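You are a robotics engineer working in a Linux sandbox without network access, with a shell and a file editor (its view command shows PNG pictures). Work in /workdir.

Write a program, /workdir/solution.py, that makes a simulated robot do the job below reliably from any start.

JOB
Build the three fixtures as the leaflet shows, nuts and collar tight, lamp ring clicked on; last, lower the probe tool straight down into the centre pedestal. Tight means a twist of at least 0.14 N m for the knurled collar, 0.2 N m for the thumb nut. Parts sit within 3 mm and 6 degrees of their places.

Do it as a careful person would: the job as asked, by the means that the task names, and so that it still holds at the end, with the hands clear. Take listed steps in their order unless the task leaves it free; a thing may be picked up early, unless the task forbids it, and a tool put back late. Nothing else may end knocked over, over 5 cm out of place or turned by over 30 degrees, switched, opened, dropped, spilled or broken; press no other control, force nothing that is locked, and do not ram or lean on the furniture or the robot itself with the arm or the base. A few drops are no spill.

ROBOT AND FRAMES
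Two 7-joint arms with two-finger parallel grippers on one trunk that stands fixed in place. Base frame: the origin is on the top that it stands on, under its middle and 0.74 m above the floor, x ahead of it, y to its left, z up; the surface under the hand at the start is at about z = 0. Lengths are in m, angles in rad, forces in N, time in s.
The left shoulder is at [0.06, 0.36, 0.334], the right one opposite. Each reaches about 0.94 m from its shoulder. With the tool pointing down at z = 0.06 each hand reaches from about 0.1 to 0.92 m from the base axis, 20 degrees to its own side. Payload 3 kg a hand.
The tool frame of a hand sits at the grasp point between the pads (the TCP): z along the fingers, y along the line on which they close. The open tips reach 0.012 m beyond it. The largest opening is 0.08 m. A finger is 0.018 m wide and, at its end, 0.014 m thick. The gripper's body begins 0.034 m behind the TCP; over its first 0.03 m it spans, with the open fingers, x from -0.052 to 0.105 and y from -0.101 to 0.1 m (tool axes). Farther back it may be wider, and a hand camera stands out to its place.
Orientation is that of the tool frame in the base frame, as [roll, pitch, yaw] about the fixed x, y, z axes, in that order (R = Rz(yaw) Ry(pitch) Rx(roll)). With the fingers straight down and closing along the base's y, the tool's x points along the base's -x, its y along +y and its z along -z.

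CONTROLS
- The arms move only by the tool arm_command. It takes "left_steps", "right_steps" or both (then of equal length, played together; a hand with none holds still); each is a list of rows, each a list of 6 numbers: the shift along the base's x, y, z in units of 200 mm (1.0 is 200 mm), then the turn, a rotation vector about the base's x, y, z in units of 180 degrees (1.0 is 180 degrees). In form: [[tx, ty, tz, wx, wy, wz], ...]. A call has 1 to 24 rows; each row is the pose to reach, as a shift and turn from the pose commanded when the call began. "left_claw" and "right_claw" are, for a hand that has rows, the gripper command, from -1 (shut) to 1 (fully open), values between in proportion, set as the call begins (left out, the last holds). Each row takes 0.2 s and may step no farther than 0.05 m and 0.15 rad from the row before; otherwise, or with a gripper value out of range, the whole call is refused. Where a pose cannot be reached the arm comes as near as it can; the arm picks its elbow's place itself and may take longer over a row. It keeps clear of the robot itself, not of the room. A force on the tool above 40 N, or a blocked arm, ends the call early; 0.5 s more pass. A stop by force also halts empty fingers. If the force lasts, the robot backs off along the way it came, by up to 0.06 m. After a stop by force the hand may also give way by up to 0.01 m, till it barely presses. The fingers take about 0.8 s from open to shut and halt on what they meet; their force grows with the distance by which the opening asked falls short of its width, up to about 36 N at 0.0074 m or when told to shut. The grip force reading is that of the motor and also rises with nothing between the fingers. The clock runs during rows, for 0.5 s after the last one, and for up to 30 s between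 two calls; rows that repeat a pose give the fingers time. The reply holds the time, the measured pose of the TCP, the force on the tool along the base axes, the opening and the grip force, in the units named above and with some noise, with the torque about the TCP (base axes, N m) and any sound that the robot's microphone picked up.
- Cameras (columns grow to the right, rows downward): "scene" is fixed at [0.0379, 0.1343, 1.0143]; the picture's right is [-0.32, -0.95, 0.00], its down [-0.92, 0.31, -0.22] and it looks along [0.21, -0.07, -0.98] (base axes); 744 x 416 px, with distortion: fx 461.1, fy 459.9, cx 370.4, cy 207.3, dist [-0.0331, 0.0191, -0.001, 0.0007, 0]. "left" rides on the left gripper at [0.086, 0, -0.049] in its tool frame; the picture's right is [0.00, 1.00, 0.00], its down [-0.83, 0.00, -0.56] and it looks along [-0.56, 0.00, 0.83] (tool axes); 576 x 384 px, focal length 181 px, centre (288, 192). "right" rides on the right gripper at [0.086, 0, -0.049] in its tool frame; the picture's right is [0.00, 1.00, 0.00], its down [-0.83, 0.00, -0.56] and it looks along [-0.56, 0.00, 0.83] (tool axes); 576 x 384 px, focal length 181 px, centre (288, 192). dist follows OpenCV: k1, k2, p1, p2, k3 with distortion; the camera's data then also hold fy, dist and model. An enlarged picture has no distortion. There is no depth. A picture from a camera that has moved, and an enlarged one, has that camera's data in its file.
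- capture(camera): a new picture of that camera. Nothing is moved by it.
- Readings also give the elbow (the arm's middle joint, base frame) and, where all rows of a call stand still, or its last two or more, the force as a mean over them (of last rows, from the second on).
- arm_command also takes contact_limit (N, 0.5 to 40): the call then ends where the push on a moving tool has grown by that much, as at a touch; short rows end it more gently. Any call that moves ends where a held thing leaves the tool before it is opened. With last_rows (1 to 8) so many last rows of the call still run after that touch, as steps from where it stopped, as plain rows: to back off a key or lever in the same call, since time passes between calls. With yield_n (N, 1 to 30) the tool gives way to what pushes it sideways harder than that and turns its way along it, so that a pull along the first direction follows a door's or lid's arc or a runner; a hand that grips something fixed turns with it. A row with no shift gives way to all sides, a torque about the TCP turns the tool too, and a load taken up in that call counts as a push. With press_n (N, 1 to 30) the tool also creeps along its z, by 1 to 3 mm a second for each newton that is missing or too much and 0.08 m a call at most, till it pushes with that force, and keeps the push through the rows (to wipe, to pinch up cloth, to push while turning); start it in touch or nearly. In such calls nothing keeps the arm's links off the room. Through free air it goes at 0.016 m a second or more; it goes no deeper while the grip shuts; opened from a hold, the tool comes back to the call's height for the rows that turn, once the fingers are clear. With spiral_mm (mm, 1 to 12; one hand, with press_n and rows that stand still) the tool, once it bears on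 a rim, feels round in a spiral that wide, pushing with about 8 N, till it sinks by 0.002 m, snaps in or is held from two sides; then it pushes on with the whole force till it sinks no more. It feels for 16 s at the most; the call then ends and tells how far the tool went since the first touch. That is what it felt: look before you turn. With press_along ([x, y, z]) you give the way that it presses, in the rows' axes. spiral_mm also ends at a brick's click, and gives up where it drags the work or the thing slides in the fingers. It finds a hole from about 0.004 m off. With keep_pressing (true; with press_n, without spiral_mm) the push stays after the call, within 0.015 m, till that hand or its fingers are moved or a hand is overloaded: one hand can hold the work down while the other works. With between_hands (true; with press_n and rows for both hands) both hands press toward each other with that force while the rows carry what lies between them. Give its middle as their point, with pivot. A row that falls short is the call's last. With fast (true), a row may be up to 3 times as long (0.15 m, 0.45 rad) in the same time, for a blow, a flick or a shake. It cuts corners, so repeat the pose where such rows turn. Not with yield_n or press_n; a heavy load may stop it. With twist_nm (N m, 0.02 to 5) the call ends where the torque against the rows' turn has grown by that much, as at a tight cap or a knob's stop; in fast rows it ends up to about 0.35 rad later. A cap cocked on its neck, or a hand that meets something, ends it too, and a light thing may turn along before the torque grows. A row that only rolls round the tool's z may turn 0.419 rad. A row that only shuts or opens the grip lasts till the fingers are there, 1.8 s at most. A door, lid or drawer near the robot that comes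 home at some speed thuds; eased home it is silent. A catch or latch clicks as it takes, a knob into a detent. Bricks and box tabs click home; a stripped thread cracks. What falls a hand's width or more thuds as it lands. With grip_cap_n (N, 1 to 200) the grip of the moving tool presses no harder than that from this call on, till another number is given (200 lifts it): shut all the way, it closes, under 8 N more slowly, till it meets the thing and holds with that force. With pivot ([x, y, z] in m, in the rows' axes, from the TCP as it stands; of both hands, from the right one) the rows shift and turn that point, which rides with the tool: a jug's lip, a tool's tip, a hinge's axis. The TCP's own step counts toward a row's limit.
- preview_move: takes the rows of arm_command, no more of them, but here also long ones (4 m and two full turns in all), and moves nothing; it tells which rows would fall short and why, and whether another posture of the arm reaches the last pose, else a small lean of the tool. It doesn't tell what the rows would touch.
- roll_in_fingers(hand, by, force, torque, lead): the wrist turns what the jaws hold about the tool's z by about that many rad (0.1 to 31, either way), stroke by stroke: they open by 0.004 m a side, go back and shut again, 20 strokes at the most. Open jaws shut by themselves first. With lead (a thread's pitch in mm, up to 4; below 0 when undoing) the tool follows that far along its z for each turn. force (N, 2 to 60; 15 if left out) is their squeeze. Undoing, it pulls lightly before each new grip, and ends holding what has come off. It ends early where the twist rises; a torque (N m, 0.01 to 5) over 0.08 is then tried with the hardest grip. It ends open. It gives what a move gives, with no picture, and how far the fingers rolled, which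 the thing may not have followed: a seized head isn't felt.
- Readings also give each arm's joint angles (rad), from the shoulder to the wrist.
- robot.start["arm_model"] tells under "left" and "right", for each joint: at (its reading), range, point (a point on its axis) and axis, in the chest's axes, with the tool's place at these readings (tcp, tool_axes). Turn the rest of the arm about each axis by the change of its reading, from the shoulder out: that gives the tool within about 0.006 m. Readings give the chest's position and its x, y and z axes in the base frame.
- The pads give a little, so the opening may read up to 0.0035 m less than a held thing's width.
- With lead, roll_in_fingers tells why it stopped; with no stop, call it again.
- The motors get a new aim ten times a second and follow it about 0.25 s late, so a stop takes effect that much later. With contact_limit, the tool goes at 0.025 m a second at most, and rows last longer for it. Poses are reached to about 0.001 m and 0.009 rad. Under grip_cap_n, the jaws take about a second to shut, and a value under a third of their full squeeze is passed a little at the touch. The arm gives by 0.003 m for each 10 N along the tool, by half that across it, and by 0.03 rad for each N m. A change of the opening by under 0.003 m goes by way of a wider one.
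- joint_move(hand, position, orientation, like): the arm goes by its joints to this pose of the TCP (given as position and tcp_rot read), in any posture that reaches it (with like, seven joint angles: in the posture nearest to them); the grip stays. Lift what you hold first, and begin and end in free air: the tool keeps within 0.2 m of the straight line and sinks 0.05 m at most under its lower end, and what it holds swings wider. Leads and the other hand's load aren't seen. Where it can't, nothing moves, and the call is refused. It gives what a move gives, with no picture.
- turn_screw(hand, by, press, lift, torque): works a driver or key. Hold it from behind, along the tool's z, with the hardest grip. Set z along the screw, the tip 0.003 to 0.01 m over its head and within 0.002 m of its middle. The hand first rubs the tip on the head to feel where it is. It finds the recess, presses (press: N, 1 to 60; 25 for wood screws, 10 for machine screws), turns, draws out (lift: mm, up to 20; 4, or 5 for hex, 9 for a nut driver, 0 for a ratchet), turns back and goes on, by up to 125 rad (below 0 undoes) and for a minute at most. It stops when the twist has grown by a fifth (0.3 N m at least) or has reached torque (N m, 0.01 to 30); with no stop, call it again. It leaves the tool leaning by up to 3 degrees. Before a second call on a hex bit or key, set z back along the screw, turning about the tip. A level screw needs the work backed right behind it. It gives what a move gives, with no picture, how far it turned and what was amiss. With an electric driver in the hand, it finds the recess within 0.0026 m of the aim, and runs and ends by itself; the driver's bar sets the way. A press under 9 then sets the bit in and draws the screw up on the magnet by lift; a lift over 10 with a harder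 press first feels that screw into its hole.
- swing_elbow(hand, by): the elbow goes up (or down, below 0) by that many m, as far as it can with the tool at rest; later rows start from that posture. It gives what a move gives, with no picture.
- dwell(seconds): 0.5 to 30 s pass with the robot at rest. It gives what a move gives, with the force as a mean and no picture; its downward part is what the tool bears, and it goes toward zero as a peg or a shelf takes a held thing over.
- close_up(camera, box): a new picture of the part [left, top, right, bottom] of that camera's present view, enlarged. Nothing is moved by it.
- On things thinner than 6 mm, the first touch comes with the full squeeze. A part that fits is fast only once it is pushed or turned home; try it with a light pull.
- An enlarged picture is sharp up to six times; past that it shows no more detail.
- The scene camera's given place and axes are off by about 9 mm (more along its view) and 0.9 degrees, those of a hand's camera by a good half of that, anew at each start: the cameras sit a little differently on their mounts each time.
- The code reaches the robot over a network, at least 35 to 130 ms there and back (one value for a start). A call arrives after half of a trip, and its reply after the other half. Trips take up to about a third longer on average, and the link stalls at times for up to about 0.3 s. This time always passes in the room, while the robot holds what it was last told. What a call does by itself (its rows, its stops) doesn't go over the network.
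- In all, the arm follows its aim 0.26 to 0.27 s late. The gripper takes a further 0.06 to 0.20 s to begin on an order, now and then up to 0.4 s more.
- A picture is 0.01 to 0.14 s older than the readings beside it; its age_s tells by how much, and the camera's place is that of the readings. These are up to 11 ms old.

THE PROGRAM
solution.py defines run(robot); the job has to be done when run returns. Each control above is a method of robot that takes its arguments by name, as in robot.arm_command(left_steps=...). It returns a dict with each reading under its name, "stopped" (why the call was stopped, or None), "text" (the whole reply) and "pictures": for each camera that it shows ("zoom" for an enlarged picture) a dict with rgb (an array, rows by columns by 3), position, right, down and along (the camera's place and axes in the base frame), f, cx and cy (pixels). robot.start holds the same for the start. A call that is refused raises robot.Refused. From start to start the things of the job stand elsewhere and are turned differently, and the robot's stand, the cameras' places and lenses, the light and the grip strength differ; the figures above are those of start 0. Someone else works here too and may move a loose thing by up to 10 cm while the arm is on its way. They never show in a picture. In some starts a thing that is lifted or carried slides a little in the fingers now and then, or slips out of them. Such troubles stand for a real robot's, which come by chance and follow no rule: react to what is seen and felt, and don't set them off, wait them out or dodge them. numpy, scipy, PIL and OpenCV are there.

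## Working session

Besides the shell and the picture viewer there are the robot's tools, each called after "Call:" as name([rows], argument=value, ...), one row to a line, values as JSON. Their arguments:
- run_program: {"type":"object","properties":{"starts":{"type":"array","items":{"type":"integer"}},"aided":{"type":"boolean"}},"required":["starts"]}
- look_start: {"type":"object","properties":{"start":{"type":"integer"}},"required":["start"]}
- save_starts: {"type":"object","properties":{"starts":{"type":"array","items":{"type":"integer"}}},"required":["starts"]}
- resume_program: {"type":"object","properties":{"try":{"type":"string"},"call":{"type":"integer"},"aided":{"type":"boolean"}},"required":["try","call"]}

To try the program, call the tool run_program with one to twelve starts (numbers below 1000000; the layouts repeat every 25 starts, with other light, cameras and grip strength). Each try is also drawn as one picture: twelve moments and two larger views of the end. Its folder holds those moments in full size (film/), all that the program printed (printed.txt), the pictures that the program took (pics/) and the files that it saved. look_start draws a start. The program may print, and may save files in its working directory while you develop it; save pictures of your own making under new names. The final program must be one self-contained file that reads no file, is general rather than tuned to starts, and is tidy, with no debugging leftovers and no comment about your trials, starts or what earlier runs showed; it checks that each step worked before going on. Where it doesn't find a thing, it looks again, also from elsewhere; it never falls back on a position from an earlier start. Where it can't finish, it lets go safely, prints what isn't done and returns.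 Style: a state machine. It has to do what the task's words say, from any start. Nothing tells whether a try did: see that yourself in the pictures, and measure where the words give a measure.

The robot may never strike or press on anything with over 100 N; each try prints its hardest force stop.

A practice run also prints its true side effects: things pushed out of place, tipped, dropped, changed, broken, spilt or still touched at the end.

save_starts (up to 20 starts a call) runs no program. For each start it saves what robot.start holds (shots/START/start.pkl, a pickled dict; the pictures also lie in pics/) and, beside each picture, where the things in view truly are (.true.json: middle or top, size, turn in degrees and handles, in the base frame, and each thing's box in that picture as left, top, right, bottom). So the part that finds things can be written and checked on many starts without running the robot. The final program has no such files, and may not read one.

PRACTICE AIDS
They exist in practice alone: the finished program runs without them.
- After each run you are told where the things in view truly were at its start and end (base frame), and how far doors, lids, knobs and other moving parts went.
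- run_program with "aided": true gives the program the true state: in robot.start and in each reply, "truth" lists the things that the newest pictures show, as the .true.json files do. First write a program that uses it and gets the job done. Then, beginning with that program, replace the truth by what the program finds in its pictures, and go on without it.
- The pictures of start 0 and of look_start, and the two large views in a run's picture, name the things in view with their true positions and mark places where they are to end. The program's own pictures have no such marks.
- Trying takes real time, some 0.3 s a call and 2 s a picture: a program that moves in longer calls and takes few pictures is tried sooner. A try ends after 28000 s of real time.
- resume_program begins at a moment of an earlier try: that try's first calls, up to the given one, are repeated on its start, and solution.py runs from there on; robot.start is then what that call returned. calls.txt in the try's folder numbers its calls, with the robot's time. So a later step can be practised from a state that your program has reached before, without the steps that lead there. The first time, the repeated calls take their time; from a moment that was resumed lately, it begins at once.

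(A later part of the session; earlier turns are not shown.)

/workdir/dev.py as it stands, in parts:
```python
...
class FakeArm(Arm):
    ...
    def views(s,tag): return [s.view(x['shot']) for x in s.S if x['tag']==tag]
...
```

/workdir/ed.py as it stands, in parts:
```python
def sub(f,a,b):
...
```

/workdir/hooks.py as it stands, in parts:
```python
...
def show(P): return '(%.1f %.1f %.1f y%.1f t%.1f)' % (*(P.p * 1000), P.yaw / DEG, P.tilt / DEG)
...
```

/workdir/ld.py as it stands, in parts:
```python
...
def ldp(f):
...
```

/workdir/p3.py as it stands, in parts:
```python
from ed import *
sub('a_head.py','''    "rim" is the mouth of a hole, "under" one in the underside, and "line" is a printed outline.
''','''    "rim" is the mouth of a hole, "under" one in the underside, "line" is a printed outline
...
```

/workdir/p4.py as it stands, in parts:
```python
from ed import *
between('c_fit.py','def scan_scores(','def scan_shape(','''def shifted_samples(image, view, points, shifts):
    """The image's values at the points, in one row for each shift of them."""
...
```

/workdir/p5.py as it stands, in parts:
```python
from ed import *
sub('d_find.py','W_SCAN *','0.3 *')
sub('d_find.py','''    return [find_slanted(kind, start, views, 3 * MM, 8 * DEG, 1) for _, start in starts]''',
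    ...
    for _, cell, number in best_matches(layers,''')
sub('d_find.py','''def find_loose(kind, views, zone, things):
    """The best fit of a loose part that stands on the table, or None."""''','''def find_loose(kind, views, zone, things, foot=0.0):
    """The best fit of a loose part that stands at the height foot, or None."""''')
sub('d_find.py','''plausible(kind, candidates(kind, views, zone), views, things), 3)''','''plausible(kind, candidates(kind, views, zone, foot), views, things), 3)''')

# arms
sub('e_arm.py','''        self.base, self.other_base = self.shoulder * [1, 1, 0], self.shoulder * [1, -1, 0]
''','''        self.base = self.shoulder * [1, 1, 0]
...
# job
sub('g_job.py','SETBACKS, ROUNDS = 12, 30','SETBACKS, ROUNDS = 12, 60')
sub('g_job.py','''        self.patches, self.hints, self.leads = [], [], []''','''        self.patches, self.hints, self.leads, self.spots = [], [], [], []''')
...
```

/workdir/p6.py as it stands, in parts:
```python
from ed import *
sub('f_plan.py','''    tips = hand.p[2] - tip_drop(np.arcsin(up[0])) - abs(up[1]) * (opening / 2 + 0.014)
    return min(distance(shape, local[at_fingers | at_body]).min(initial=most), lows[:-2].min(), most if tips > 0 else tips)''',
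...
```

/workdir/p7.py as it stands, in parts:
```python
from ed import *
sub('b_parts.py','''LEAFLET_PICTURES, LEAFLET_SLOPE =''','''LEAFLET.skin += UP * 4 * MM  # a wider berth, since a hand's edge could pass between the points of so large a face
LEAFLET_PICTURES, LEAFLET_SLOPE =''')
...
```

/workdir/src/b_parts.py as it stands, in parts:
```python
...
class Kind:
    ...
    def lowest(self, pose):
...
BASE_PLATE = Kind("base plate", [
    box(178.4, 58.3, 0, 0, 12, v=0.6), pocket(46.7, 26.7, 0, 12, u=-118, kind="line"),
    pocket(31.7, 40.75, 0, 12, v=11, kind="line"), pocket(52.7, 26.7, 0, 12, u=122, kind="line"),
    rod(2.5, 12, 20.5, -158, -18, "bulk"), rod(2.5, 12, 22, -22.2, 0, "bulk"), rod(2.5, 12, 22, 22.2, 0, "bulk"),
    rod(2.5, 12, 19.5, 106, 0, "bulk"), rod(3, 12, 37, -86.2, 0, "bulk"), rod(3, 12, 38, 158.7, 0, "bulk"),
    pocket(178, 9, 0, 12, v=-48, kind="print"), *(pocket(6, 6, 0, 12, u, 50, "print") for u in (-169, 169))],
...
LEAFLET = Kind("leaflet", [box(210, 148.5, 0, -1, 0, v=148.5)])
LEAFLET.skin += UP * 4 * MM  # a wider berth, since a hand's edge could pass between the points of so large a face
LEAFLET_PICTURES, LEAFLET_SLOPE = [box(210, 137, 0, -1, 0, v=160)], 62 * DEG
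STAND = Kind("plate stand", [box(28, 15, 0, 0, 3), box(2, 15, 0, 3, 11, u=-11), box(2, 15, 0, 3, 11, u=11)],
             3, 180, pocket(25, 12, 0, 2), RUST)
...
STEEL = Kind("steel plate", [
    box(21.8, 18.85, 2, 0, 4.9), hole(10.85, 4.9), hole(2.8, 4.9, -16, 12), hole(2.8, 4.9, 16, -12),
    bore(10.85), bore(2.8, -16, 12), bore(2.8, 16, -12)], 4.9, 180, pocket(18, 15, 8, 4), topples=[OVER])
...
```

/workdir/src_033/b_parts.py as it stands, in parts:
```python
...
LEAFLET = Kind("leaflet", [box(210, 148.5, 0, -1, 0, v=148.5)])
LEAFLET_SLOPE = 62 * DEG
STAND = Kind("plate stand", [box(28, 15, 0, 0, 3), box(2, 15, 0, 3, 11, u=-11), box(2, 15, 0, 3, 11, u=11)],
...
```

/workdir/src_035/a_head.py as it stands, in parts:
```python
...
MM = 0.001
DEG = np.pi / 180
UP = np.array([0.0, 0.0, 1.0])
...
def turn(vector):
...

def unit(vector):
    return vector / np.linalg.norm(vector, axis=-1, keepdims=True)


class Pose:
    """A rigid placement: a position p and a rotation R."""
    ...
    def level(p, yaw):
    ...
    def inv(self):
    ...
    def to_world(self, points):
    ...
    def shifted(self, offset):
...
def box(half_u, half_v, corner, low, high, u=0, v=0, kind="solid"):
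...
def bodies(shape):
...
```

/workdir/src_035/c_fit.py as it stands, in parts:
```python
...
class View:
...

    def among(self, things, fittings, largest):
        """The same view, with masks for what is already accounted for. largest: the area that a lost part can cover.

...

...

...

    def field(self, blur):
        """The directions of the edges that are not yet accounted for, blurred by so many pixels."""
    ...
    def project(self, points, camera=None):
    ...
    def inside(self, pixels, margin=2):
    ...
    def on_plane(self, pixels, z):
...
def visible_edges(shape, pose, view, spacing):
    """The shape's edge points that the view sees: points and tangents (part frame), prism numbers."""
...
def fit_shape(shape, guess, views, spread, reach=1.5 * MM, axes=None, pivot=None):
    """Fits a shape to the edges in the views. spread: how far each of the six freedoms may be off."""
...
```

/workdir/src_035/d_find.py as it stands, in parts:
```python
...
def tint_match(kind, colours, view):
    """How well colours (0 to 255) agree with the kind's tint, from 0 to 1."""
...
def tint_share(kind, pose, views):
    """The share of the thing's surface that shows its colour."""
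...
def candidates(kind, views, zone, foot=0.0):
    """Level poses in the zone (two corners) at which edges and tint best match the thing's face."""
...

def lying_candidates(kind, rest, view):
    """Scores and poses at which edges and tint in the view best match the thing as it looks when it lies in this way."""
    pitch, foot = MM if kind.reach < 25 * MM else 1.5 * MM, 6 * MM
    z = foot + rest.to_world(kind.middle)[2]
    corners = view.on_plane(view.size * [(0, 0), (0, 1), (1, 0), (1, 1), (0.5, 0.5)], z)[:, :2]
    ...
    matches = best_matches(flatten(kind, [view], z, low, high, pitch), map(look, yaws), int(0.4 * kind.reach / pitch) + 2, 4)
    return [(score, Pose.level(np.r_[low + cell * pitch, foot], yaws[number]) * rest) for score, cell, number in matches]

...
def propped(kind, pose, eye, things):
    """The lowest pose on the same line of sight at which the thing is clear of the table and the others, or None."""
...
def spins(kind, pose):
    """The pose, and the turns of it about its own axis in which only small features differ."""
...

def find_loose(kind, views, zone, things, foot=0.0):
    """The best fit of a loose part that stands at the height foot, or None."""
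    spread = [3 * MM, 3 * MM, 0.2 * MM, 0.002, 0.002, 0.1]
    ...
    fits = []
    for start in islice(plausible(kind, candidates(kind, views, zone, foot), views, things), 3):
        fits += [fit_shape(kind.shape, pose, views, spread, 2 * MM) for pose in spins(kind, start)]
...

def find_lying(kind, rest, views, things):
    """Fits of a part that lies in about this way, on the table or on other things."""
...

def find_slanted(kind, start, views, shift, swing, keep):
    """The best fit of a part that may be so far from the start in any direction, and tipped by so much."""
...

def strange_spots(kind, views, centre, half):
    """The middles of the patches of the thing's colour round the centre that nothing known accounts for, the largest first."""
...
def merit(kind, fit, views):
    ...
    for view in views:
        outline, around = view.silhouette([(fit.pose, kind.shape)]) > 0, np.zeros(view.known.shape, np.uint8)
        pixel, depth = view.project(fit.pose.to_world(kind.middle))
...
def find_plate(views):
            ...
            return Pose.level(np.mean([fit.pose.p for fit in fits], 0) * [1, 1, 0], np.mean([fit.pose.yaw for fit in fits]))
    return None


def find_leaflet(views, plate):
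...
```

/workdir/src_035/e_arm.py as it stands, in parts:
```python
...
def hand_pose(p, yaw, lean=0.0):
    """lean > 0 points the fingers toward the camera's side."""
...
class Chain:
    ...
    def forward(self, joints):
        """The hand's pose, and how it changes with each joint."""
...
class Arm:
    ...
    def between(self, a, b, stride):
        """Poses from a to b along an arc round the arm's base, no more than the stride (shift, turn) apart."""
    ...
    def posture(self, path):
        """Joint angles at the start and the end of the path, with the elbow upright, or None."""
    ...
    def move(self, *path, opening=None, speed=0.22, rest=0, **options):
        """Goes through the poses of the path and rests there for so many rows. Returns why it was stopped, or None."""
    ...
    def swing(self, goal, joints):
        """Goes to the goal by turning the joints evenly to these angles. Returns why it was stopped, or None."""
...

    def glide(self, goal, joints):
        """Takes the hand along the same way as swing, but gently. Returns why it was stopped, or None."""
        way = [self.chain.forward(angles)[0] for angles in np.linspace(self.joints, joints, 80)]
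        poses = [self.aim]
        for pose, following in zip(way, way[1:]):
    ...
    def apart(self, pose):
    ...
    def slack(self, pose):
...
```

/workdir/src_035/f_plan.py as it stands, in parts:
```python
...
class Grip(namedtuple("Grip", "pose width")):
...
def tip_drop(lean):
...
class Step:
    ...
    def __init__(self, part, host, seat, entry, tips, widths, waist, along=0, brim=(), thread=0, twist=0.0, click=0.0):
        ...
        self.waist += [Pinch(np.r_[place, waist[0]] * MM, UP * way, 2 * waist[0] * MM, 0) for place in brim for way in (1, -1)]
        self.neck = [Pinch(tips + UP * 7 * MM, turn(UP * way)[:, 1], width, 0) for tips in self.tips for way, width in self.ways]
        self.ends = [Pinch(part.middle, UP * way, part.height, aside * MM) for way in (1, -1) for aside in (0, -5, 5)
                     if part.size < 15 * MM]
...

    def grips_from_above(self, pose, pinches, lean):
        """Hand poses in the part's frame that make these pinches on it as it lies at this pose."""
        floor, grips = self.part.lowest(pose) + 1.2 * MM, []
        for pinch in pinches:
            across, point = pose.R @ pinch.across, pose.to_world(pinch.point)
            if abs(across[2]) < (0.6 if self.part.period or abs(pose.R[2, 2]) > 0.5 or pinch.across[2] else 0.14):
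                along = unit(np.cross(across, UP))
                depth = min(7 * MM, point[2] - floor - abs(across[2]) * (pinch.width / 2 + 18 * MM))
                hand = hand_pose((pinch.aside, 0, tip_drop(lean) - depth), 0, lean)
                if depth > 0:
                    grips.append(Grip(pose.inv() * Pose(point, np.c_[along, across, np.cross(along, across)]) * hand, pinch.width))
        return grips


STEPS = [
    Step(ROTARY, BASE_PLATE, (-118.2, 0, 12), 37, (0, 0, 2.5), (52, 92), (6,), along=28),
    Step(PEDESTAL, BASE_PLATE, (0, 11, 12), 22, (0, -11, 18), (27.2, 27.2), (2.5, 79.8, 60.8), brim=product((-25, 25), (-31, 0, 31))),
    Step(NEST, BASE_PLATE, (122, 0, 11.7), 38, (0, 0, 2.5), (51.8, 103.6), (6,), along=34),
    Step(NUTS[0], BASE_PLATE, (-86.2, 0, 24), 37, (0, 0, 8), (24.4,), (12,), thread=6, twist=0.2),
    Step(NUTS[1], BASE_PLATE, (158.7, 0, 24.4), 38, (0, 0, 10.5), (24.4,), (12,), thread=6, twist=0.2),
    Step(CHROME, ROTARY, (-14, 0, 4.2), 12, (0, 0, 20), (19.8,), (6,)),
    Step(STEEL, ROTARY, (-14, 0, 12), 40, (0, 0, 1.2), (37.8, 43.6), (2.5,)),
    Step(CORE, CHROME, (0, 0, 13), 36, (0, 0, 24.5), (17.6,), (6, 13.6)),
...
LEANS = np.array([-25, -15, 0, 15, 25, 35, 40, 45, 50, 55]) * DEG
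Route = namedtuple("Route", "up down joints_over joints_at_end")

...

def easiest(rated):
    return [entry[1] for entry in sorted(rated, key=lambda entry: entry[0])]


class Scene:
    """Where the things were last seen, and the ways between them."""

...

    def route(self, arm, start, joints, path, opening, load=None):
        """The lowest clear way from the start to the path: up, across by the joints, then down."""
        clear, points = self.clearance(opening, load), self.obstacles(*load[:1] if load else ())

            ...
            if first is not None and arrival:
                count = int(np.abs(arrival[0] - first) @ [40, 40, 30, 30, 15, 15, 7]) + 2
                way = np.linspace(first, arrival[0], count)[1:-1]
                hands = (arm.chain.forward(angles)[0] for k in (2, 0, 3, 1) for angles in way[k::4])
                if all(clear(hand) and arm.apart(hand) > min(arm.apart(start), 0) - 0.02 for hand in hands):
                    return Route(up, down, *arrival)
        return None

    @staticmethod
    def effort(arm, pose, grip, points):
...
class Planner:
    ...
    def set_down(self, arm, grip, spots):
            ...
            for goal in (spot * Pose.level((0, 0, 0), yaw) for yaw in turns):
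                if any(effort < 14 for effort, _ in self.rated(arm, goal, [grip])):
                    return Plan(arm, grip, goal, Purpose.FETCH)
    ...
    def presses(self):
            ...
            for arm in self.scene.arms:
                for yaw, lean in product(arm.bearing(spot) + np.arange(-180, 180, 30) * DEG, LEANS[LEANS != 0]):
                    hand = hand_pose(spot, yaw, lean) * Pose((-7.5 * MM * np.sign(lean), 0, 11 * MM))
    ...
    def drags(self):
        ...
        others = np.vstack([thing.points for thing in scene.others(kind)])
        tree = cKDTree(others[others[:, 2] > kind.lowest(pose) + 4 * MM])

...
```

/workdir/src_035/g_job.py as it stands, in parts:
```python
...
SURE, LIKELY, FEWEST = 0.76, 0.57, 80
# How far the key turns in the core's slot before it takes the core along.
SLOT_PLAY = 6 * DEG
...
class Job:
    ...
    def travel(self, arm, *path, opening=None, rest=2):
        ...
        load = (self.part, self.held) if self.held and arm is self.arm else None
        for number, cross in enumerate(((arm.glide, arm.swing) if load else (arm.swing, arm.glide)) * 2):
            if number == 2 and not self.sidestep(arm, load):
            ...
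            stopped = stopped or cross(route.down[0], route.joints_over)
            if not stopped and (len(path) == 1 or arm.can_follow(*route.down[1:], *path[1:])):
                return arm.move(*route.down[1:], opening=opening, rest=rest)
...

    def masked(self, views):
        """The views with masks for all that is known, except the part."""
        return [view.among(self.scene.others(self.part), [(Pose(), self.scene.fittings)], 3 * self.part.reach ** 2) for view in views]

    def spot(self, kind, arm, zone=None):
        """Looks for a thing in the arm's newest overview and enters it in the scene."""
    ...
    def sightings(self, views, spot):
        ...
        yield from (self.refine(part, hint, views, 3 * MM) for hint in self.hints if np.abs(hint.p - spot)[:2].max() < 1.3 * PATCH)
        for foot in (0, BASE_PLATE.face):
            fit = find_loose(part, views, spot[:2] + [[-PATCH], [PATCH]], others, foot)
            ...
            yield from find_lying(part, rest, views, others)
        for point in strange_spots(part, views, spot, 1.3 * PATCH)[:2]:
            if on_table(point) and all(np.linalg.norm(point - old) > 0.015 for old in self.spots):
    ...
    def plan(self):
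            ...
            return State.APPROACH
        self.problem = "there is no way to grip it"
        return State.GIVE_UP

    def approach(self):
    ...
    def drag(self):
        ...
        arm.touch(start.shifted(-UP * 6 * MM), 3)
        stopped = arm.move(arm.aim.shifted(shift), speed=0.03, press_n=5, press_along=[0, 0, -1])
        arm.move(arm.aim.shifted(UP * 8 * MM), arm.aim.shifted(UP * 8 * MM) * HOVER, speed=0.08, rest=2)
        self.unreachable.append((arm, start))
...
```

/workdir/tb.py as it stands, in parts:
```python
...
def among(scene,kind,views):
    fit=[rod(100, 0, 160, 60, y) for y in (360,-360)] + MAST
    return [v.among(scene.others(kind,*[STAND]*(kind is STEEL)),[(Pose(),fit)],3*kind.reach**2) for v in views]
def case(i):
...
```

View /workdir/v/a.png

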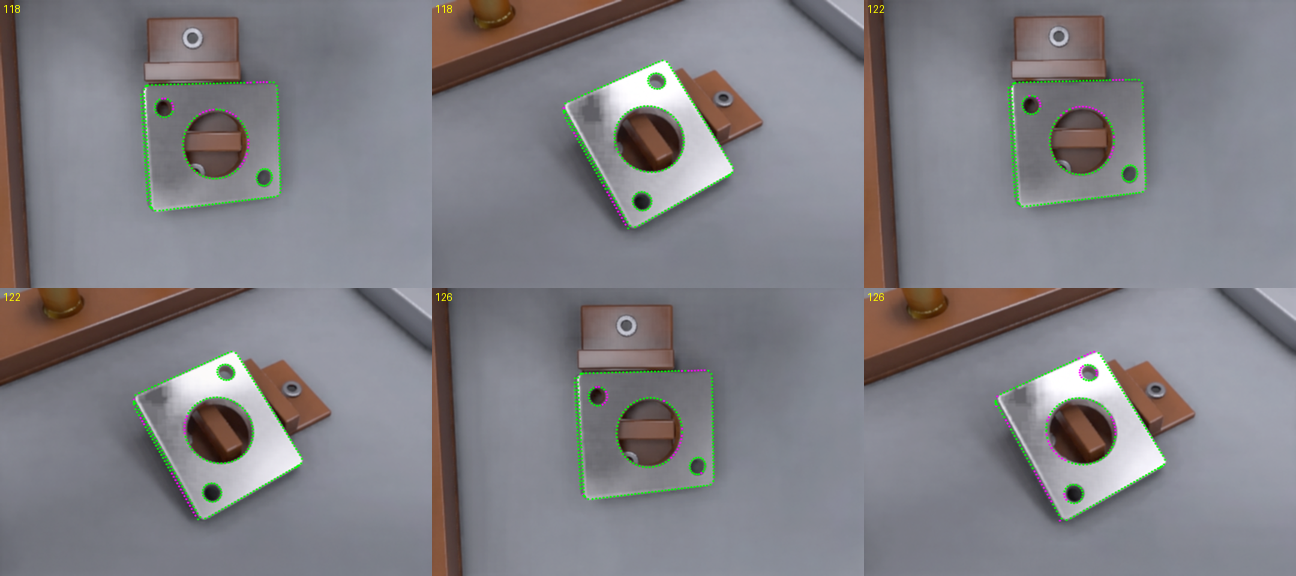

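```bash
cd /workdir && cat > p8.py <<'E'
from ed import *
# pinches
sub('f_plan.py','''        self.neck = [Pinch(tips + UP * 7 * MM, turn(UP * way)[:, 1], width, 0) for tips in self.tips for way, width in self.ways]
''','''        rise = min(max(prism.high for prism in bodies(part.shape) if prism.low < tips[2] * MM) - (tips[2] + 2.5) * MM, 7 * MM)
        self.neck = [Pinch(place + UP * rise, turn(UP * way)[:, 1], width, 0) for place in self.tips for way, width in self.ways]
''')
between('f_plan.py','    def grips_from_above(','STEPS = [','''    def grips_from_above(self, pose, pinches, lean):
        """Hand poses in the part's frame that make these pinches on it as it lies at this pose.

        A flat part that leans on something can also be taken by its edges with the jaws level.
        """
        part, grips = self.part, []
        floor, flat = part.lowest(pose) + 1.2 * MM, part.period and part.height < part.size
        for pinch in pinches:
            across, point = pose.R @ pinch.across, pose.to_world(pinch.point)
            slant = abs(across[2])
            if slant > (0.6 if part.period or abs(pose.R[2, 2]) > 0.5 or pinch.across[2] else 0.14):
                continue
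            for line in [across] + [unit(across * [1, 1, 0])] * bool(flat and 0.1 < slant < 0.45):
                along, needed = unit(np.cross(line, UP)), (slant - abs(line[2])) * pinch.width / 2
                depth = min(needed + 7 * MM, point[2] - floor - abs(line[2]) * (pinch.width / 2 + 18 * MM))
                if depth > needed:
                    hand = Pose(point, np.c_[along, line, np.cross(along, line)]) * hand_pose((pinch.aside, 0, tip_drop(lean) - depth), 0, lean)
                    grips.append(Grip(pose.inv() * hand, pinch.width))
        return grips


''')
sub('f_plan.py','''                if any(effort < 14 for effort, _ in self.rated(arm, goal, [grip])):''','''                if any(effort < 14 for effort, _ in self.rated(arm, goal.shifted(UP * 4 * MM), [grip])):''')
sub('f_plan.py','''kind.lowest(pose) + 4 * MM])''','''kind.lowest(pose) + 2 * MM])''')
sub('f_plan.py','''np.arange(-180, 180, 30) * DEG, LEANS[LEANS != 0]):''','''np.arange(-180, 180, 30) * DEG, LEANS):''')
sub('g_job.py','''        stopped = arm.move(arm.aim.shifted(shift), speed=0.03, press_n=5, press_along=[0, 0, -1])
''','''        stopped = arm.move(*[arm.aim] * 5, arm.aim.shifted(shift), speed=0.03, press_n=5, press_along=[0, 0, -1], contact_limit=14)
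''')
sub('g_job.py','''        self.problem = "there is no way to grip it"
        return State.GIVE_UP
''','''        self.unreachable, self.failures = [], self.failures + 2
        return self.retry("there is no way to grip it", State.INSPECT)
''')

# standing on other things
between('d_find.py','def find_lying(','def find_slanted(','''def propped_fits(kind, poses, views, things):
    """Fits from the first two of the poses that show the thing's colour, each set on whatever is under it."""
    starts = filter(None, (propped(kind, pose, views[0].camera.p, things) for pose in poses if tint_share(kind, pose, views) > 0.4))
    spread = [3 * MM, 3 * MM, 2 * MM, 0.15, 0.15, 0.1]
    return [fit_shape(kind.shape, pose, views, spread, 2 * MM, pivot=pose.to_world(kind.middle))
            for start in islice(starts, 2) for pose in spins(kind, start)]


''')
between('d_find.py','def lying_candidates(','    z = foot +','''def lying_candidates(kind, rest, view):
    """Poses, with scores below zero, at which edges and tint best match the thing as it looks when it lies in this way."""
    pitch, foot = MM if kind.reach < 25 * MM else 1.5 * MM, 6 * MM
''')
sub('d_find.py','return [(score, Pose.level(np.r_[low','return [(-score, Pose.level(np.r_[low')
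sub('d_find.py','''def find_loose(kind, views, zone, things, foot=0.0):
    """The best fit of a loose part that stands at the height foot, or None."""''','''def find_loose(kind, views, zone, things):
    """The best fit of a loose part that stands on the table, or None."""''')
sub('d_find.py','''candidates(kind, views, zone, foot), views, things), 3)''','''candidates(kind, views, zone), views, things), 3)''')
between('g_job.py','        for foot in (0, BASE_PLATE.face):','        for point in strange_spots','''        zone = spot[:2] + [[-PATCH], [PATCH]]
        yield find_loose(part, views, zone, others)
        yield from propped_fits(part, candidates(part, views, zone, 14 * MM), views, others)
        for rest in part.rests[1:]:
            yield from propped_fits(part, easiest(chain(*(lying_candidates(part, rest, view) for view in views))), views, others)
''')

# masks
between('c_fit.py','    def among(self, things','    def field(self, blur):','''    def hull(self, points):
        """The pixels within the outline of the points."""
        mask, (pixels, depth) = np.zeros(self.size[::-1], np.uint8), self.project(points)
        if depth.max() > 0.03:
            cv2.fillConvexPoly(mask, cv2.convexHull(np.round(pixels[depth > 0.03]).astype(np.int32)), 1)
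        return mask > 0

    def silhouette(self, pose, shape):
        """The pixels that the shape covers."""
        return np.any([self.hull(pose.to_world(prism.rims)) for prism in shape if prism.kind in ("solid", "bulk", "print")], 0)

''')
sub('d_find.py','''def strange_spots(''','''def masked(view, kind, things, fittings):
    """The view with two masks for telling a thing of this kind from the other things and the robot's fittings.

    known marks their edges. strange is -1 on the bare table, 0 on them, and 1 on whatever else there is.
    """
    view = copy(view)
    view.known, view.fields = np.zeros_like(view.known), {}
    scale = view.f / view.project(view.on_plane(view.size / 2, 0))[1][0]

    def grown(mask, radius):
        return cv2.distanceTransform(np.uint8(mask == 0), cv2.DIST_L2, 3) <= radius * scale

    alike = np.any([view.silhouette(*item) for item in view.blockers + [(Pose(), fittings)]], 0)
    unlike, stained, tinted = np.zeros_like(alike), np.zeros_like(alike), tint_match(kind, view.smooth, view) > 0.7
    for thing in things:
        if thing.kind is LEAFLET:
            view.known[view.hull(thing.points[thing.points[:, 2] > 0.02])] = 1
            alike |= view.hull(np.vstack([thing.points, thing.points * [1, 1, 0]]))
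        elif view.inside(view.project(thing.points)[0], -20).any():
            pixels, depth = view.project(thing.pose.to_world(visible_edges(thing.kind.shape, thing.pose, view, 0.6 * MM)[0]))
            for pixel, radius in zip(np.round(pixels).astype(int), np.maximum(0.7 * MM * view.f / depth, 2)):
                cv2.circle(view.known, pixel.tolist(), round(radius), 1, -1)
            outline = view.silhouette(thing.pose, thing.kind.shape[thing.kind is BASE_PLATE:])
            if np.linalg.norm(thing.kind.tint - kind.tint) < 0.3:
                alike |= outline
            else:
                unlike |= outline
                stained |= ~grown(~outline, 2 * MM) & tinted & (tint_match(thing.kind, view.smooth, view) < 0.3)
    covered = grown(alike, 1.5 * MM) | grown(unlike, 1.5 * MM) & ~stained
    walls = (np.linalg.norm(view.field(0.7), axis=-1) > 0.3) & ~grown(view.known, MM) | stained
    _, regions, measures, _ = cv2.connectedComponentsWithStats(np.uint8(~grown(walls, 1.5 * MM) & ~covered), connectivity=4)
    wide = np.flatnonzero(measures[:, cv2.CC_STAT_AREA] > 3 * (kind.reach * scale) ** 2)
    bare = np.isin(regions, np.r_[wide, regions[[0, -1]].flat, regions[:, [0, -1]].flat]) & (regions > 0)
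    view.strange = np.float32(~covered * (1 - 2 * grown(bare, 1.5 * MM + 1.5 / scale)))
    return view


def strange_spots(''')
sub('d_find.py','view.silhouette([(fit.pose, kind.shape)]) > 0,','view.silhouette(fit.pose, kind.shape),')
sub('b_parts.py','LEAFLET_PICTURES, LEAFLET_SLOPE = [box(210, 137, 0, -1, 0, v=160)], 62 * DEG','LEAFLET_SLOPE = 62 * DEG')
between('g_job.py','    def masked(self, views):','    def spot(','''    def masked(self, views):
        return [masked(view, self.part, self.scene.others(self.part), self.scene.fittings) for view in views]

''')
# easiest is needed earlier
sub('f_plan.py','''def easiest(rated):
    return [entry[1] for entry in sorted(rated, key=lambda entry: entry[0])]


''','')
sub('a_head.py','''def unit(vector):''','''def easiest(rated):
    """The items of these pairs (cost, item), the cheapest first."""
    return [entry[1] for entry in sorted(rated, key=lambda entry: entry[0])]


def unit(vector):''')

# bowed carries
sub('f_plan.py','''Route = namedtuple("Route", "up down joints_over joints_at_end")''','''Route = namedtuple("Route", "up down bow joints_over joints_at_end")''')
sub('f_plan.py','''    def route(self, arm, start, joints, path, opening, load=None):
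        """The lowest clear way from the start to the path: up, across by the joints, then down."""
''','''    def route(self, arm, start, joints, path, opening, load=None, bows=(0,)):
        """The lowest clear way from the start to the path: up, across by the joints, then down.

        bows: by how much the way across may bend to the side.
        """
        side = np.cross(UP, path[0].p - start.p)
        bows = [unit(side + 1e-9) * bow for bow in bows if abs(bow) <= np.linalg.norm(side) / 2]
''')
between('f_plan.py','''                count = int(np.abs(arrival[0] - first)''','''        return None

    @staticmethod''','''                count = int(np.abs(arrival[0] - first) @ [40, 40, 30, 30, 15, 15, 7]) + 2
                shares = np.linspace(0, 1, count)[1:-1]
                for bow in bows:
                    hands = (arm.en_route(first, arrival[0], share, bow) for k in (2, 0, 3, 1) for share in shares[k::4])
                    if all(clear(hand) and arm.apart(hand) > min(arm.apart(start), 0) - 0.02 and (not bow.any() or arm.slack(hand) > 0)
                           for hand in hands):
                        return Route(up, down, bow, *arrival)
''')
between('e_arm.py','    def glide(self','        poses = [self.aim]','''    def en_route(self, first, last, share, bow):
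        """The hand's pose at this share of an even turn of the joints, with the way bent aside by the bow."""
        return self.chain.forward(first + share * (last - first))[0].shifted(bow * np.sin(np.pi * share))

    def glide(self, goal, joints, bow):
        """Takes the hand along the same way as swing, but gently and with a bow. Returns why it was stopped, or None."""
        way = [self.en_route(self.joints, joints, share, bow) for share in np.linspace(0, 1, 100)]
''')
between('g_job.py','        for number, cross in enumerate(','            if not stopped and (len(path)','''        for number, gentle in enumerate((bool(load), True, False, bool(load), not load) if load else (False, True) * 2):
            pass
''')
between('g_job.py','        for number, gentle in enumerate(','            if not stopped and (len(path)','''        ways = [(True, BOWS), (True, [0]), (False, [0])] if load else [(False, [0]), (True, [0])]
        for number, (gentle, bows) in enumerate(ways * 2):
            if number == len(ways) and not self.sidestep(arm, load):
                break
            route = self.scene.route(arm, arm.aim, arm.joints, list(path), max(arm.opening, opening or 0), load, bows)
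            if route is None:
                break
            goal = route.down[0], route.joints_over
            stopped = np.linalg.norm(route.up[-1].p - arm.aim.p) > 2 * MM and arm.move(*route.up, speed=0.12)
            stopped = stopped or (arm.glide(*goal, route.bow) if gentle else arm.swing(*goal))
''')
sub('g_job.py','''# How far the key turns''','''# By how much a carry may bend to the side, to stay low.
BOWS = (0, 0.04, -0.04, 0.08, -0.08, 0.12, -0.12)
# How far the key turns''')
sub('tb.py',"""    return [v.among(scene.others(kind,*[STAND]*(kind is STEEL)),[(Pose(),fit)],3*kind.reach**2) for v in views]""","""    return [masked(v,kind,scene.others(kind),fit) for v in views]""")
E
python3 p8.py && ./build.sh xdrop.py && python3 mkset.py | tr '|' '\n' | grep 035_ | tr '\n' '|'
cat > t10.py <<'E'
"""planner from a saved PLAN state: t10.py dir:S ..."""
from ld import *
import sys,time
cv2.setNumThreads(1)
def job_at(d,n):
    st,keep,_=ldp(f'runs/{d}/state{int(n):03d}.pkl'); job=Job.__new__(Job); job.__dict__.update(keep)
    class L: readings={}
    for a in job.arms:
        a.link=L; rest=hand_pose((0.36,0.64*a.side,0.28),20*DEG*a.side); a.aim=rest; L.readings[a.hand+'_joint angles']=a.posture([rest])[0]
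    job.unreachable=[]; job.fastened=False
    return job
def solve(job):
    sc,step=job.scene,job.step; s=''; job.rounds=0
    for k in range(4):
        pose=sc[step.part]; t=time.time(); r=job.plan(); p=job.chosen; t=time.time()-t
        if r is not State.APPROACH: return s+' FAIL %.0fs'%t
        s+=' %s-%s%.0f'%(p.purpose.name.lower(),p.arm.hand[0],(pose*p.grip.pose).tilt/DEG)+(' %.0fs'%t if t>5 else '')
        if p.purpose is Purpose.DRAG: s+=str(np.round((p.goal.p-pose.p)[:2]*1000))
        if p.purpose is Purpose.PASS: s+='@%.0f,%.0f'%tuple((p.goal*p.sequel.grip.pose).p[::2]*1000); p=p.sequel
        if p.purpose is Purpose.SEAT: return s
        sc[step.part]=sc.let_down(step.part,p.goal) if p.purpose is Purpose.DRAG else p.goal
    return s+' LOOP'
if __name__=='__main__':
  for a in sys.argv[1:]:
    job=job_at(*a.split(':')); pose=job.scene[job.part]
    print(a,job.part.name,show(Pose(pose.to_world(job.part.middle),pose.R)),solve(job),flush=True)
E
(python3 t10.py 035_start7:98 035_start7:160 035_start7:166 035_start7:349 > o1.txt 2>&1 & python3 t10.py 035_start10:421 033_start8:133 > o2.txt 2>&1; wait); cat o1.txt o2.txt
```

```text
 108 035_start10 10 rotary base 3 13 | 109 035_start10 28 pedestal block 16 31 | 110 035_start10 52 nest base 29 55 | 111 035_start10 70 first thumb nut 41 73 | 112 035_start10 86 second thumb nut 48 89 | 113 035_start10 92 second thumb nut 53 95 | 114 035_start10 114 chrome barrel 63 117 | 115 035_start10 139 steel plate 78 142 | 116 035_start10 163 brass core 98 166 | 117 035_start10 181 blue ring 124 184 | 118 035_start10 199 spring contact 133 202 | 119 035_start10 225 green cell 145 228 | 120 035_start10 249 pedestal barrel 155 252 | 121 035_start10 255 pedestal barrel 160 258 | 122 035_start10 261 pedestal barrel 167 264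 | 123 035_start10 288 knurled collar 184 291 | 124 035_start10 310 lamp ring 194 313 | 125 035_start10 335 reader housing 206 338 | 126 035_start10 341 reader housing 215 344 | 127 035_start10 347 reader housing 224 350 | 128 035_start10 371 key tool 240 383 | 129 035_start10 372 key tool 241 383 | 130 035_start10 375 key tool 246 383 | 131 035_start10 380 key tool 255 383 | 132 035_start10 400 stylus tool 266 403 | 133 035_start10 418 probe tool 275 421 | 134 035_start10 424 probe tool 280 427 | 135 035_start10 430 probe tool 286 433 | 136 035_start10 436 probe tool 292 439 | 137 035_start10 442 probe tool 298 445 | 138 035_start7 10 rotary base 3 13 | 139 035_start7 28 pedestal block 16 31 | 140 035_start7 50 nest base 29 53 | 141 035_start7 56 nest base 38 59 | 142 035_start7 64 nest base 47 67 | 143 035_start7 95 first thumb nut 71 98 | 144 035_start7 106 second thumb nut 77 109 | 145 035_start7 128 chrome barrel 87 131 | 146 035_start7 136 chrome barrel 94 139 | 147 035_start7 157 steel plate 108 160 | 148 035_start7 163 steel plate 114 166 | 149 035_start7 181 steel plate 132 184 | 150 035_start7 198 brass core 151 None | 151 035_start7 203 brass core 177 None | 152 035_start7 204 brass core 179 None | 153 035_start7 205 brass core 181 None | 154 035_start7 213 brass core 198 None | 155 035_start7 216 brass core 211 None | 156 035_start7 219 brass core 224 None | 157 035_start7 220 brass core 225 None | 158 035_start7 226 brass core 250 None | 159 035_start7 238 blue ring 264 241 | 160 035_start7 296 green cell 297 299 | 161 035_start7 314 pedestal barrel 305 317 | 162 035_start7 332 knurled collar 314 335 | 163 035_start7 346 lamp ring 322 349 | 164 035_start7 357 reader housing 328 360 | 165 035_start7 381 stylus tool 344 384 |first thumb nut: there is no way to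 grip it
035_start7:98 first thumb nut (435.0 220.8 11.6 yaw 52.9 tilt 89.9)  FAIL 4s
035_start7:160 steel plate (338.8 227.1 9.8 yaw 5.5 tilt 20.5)  drag-l0[ 38. 135.] seat-l0
035_start7:166 steel plate (323.3 224.1 9.4 yaw 1.9 tilt 19.6)  drag-l15[-39.  -9.] seat-r0
035_start7:349 lamp ring (182.6 385.2 5.0 yaw 0.0 tilt 0.1)  drag-l50[39.  8.] fetch-l40 seat-l0
035_start10:421 probe tool (414.7 -216.3 9.4 yaw -141.8 tilt 90.5)  drag-l0[80. -3.] fetch-r45 pass-r0@350,190
first thumb nut: there is no way to grip it
033_start8:133 first thumb nut (440.4 173.7 11.1 yaw 117.0 tilt 54.5)  FAIL 1s
```

```bash
cd /workdir && ls && wc -l src/*.py && ls runs | tail -20
```

```text
__pycache__
body.py
build.sh
c8
cache
cal0.py
dev.py
ed.py
fa.py
fv.py
h1.py
hooks.py
k1.py
k2.py
kin.py
ld.py
lg
lib0.py
lq
ls1
meas.py
meas2.py
meas3.py
meas4.py
mkset.py
mont.py
mount0.pkl
mounts.pkl
o1.txt
o2.txt
p1.py
p2.py
p3.py
p4.py
p5.py
p6.py
p7.py
p8.py
pics
runs
s1.py
s2.py
s3.py
set.pkl
shots
solution.py
src
src_029
src_032
src_033
src_035
start0
t1.py
t10.py
t2.py
t3.py
t4.py
t5.py
t6.py
t7.py
t8.py
t9.py
tb.py
tb2.py
tn.py
ts.py
ts2.py
v
vis0.py
x.py
xdrop.py
xk.py
   193 src/a_head.py
   124 src/b_parts.py
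   280 src/c_fit.py
   308 src/d_find.py
   274 src/e_arm.py
   425 src/f_plan.py
   559 src/g_job.py
  2163 total
029_start0
029_start1
029_start2
029_start5
029_start6
029_start7
030_start3
031_start0
031_start1
031_start2
031_start5
031_start6
031_start7
032_start3
032_start4
033_start8
033_start9
034_start0
035_start10
035_start7
```

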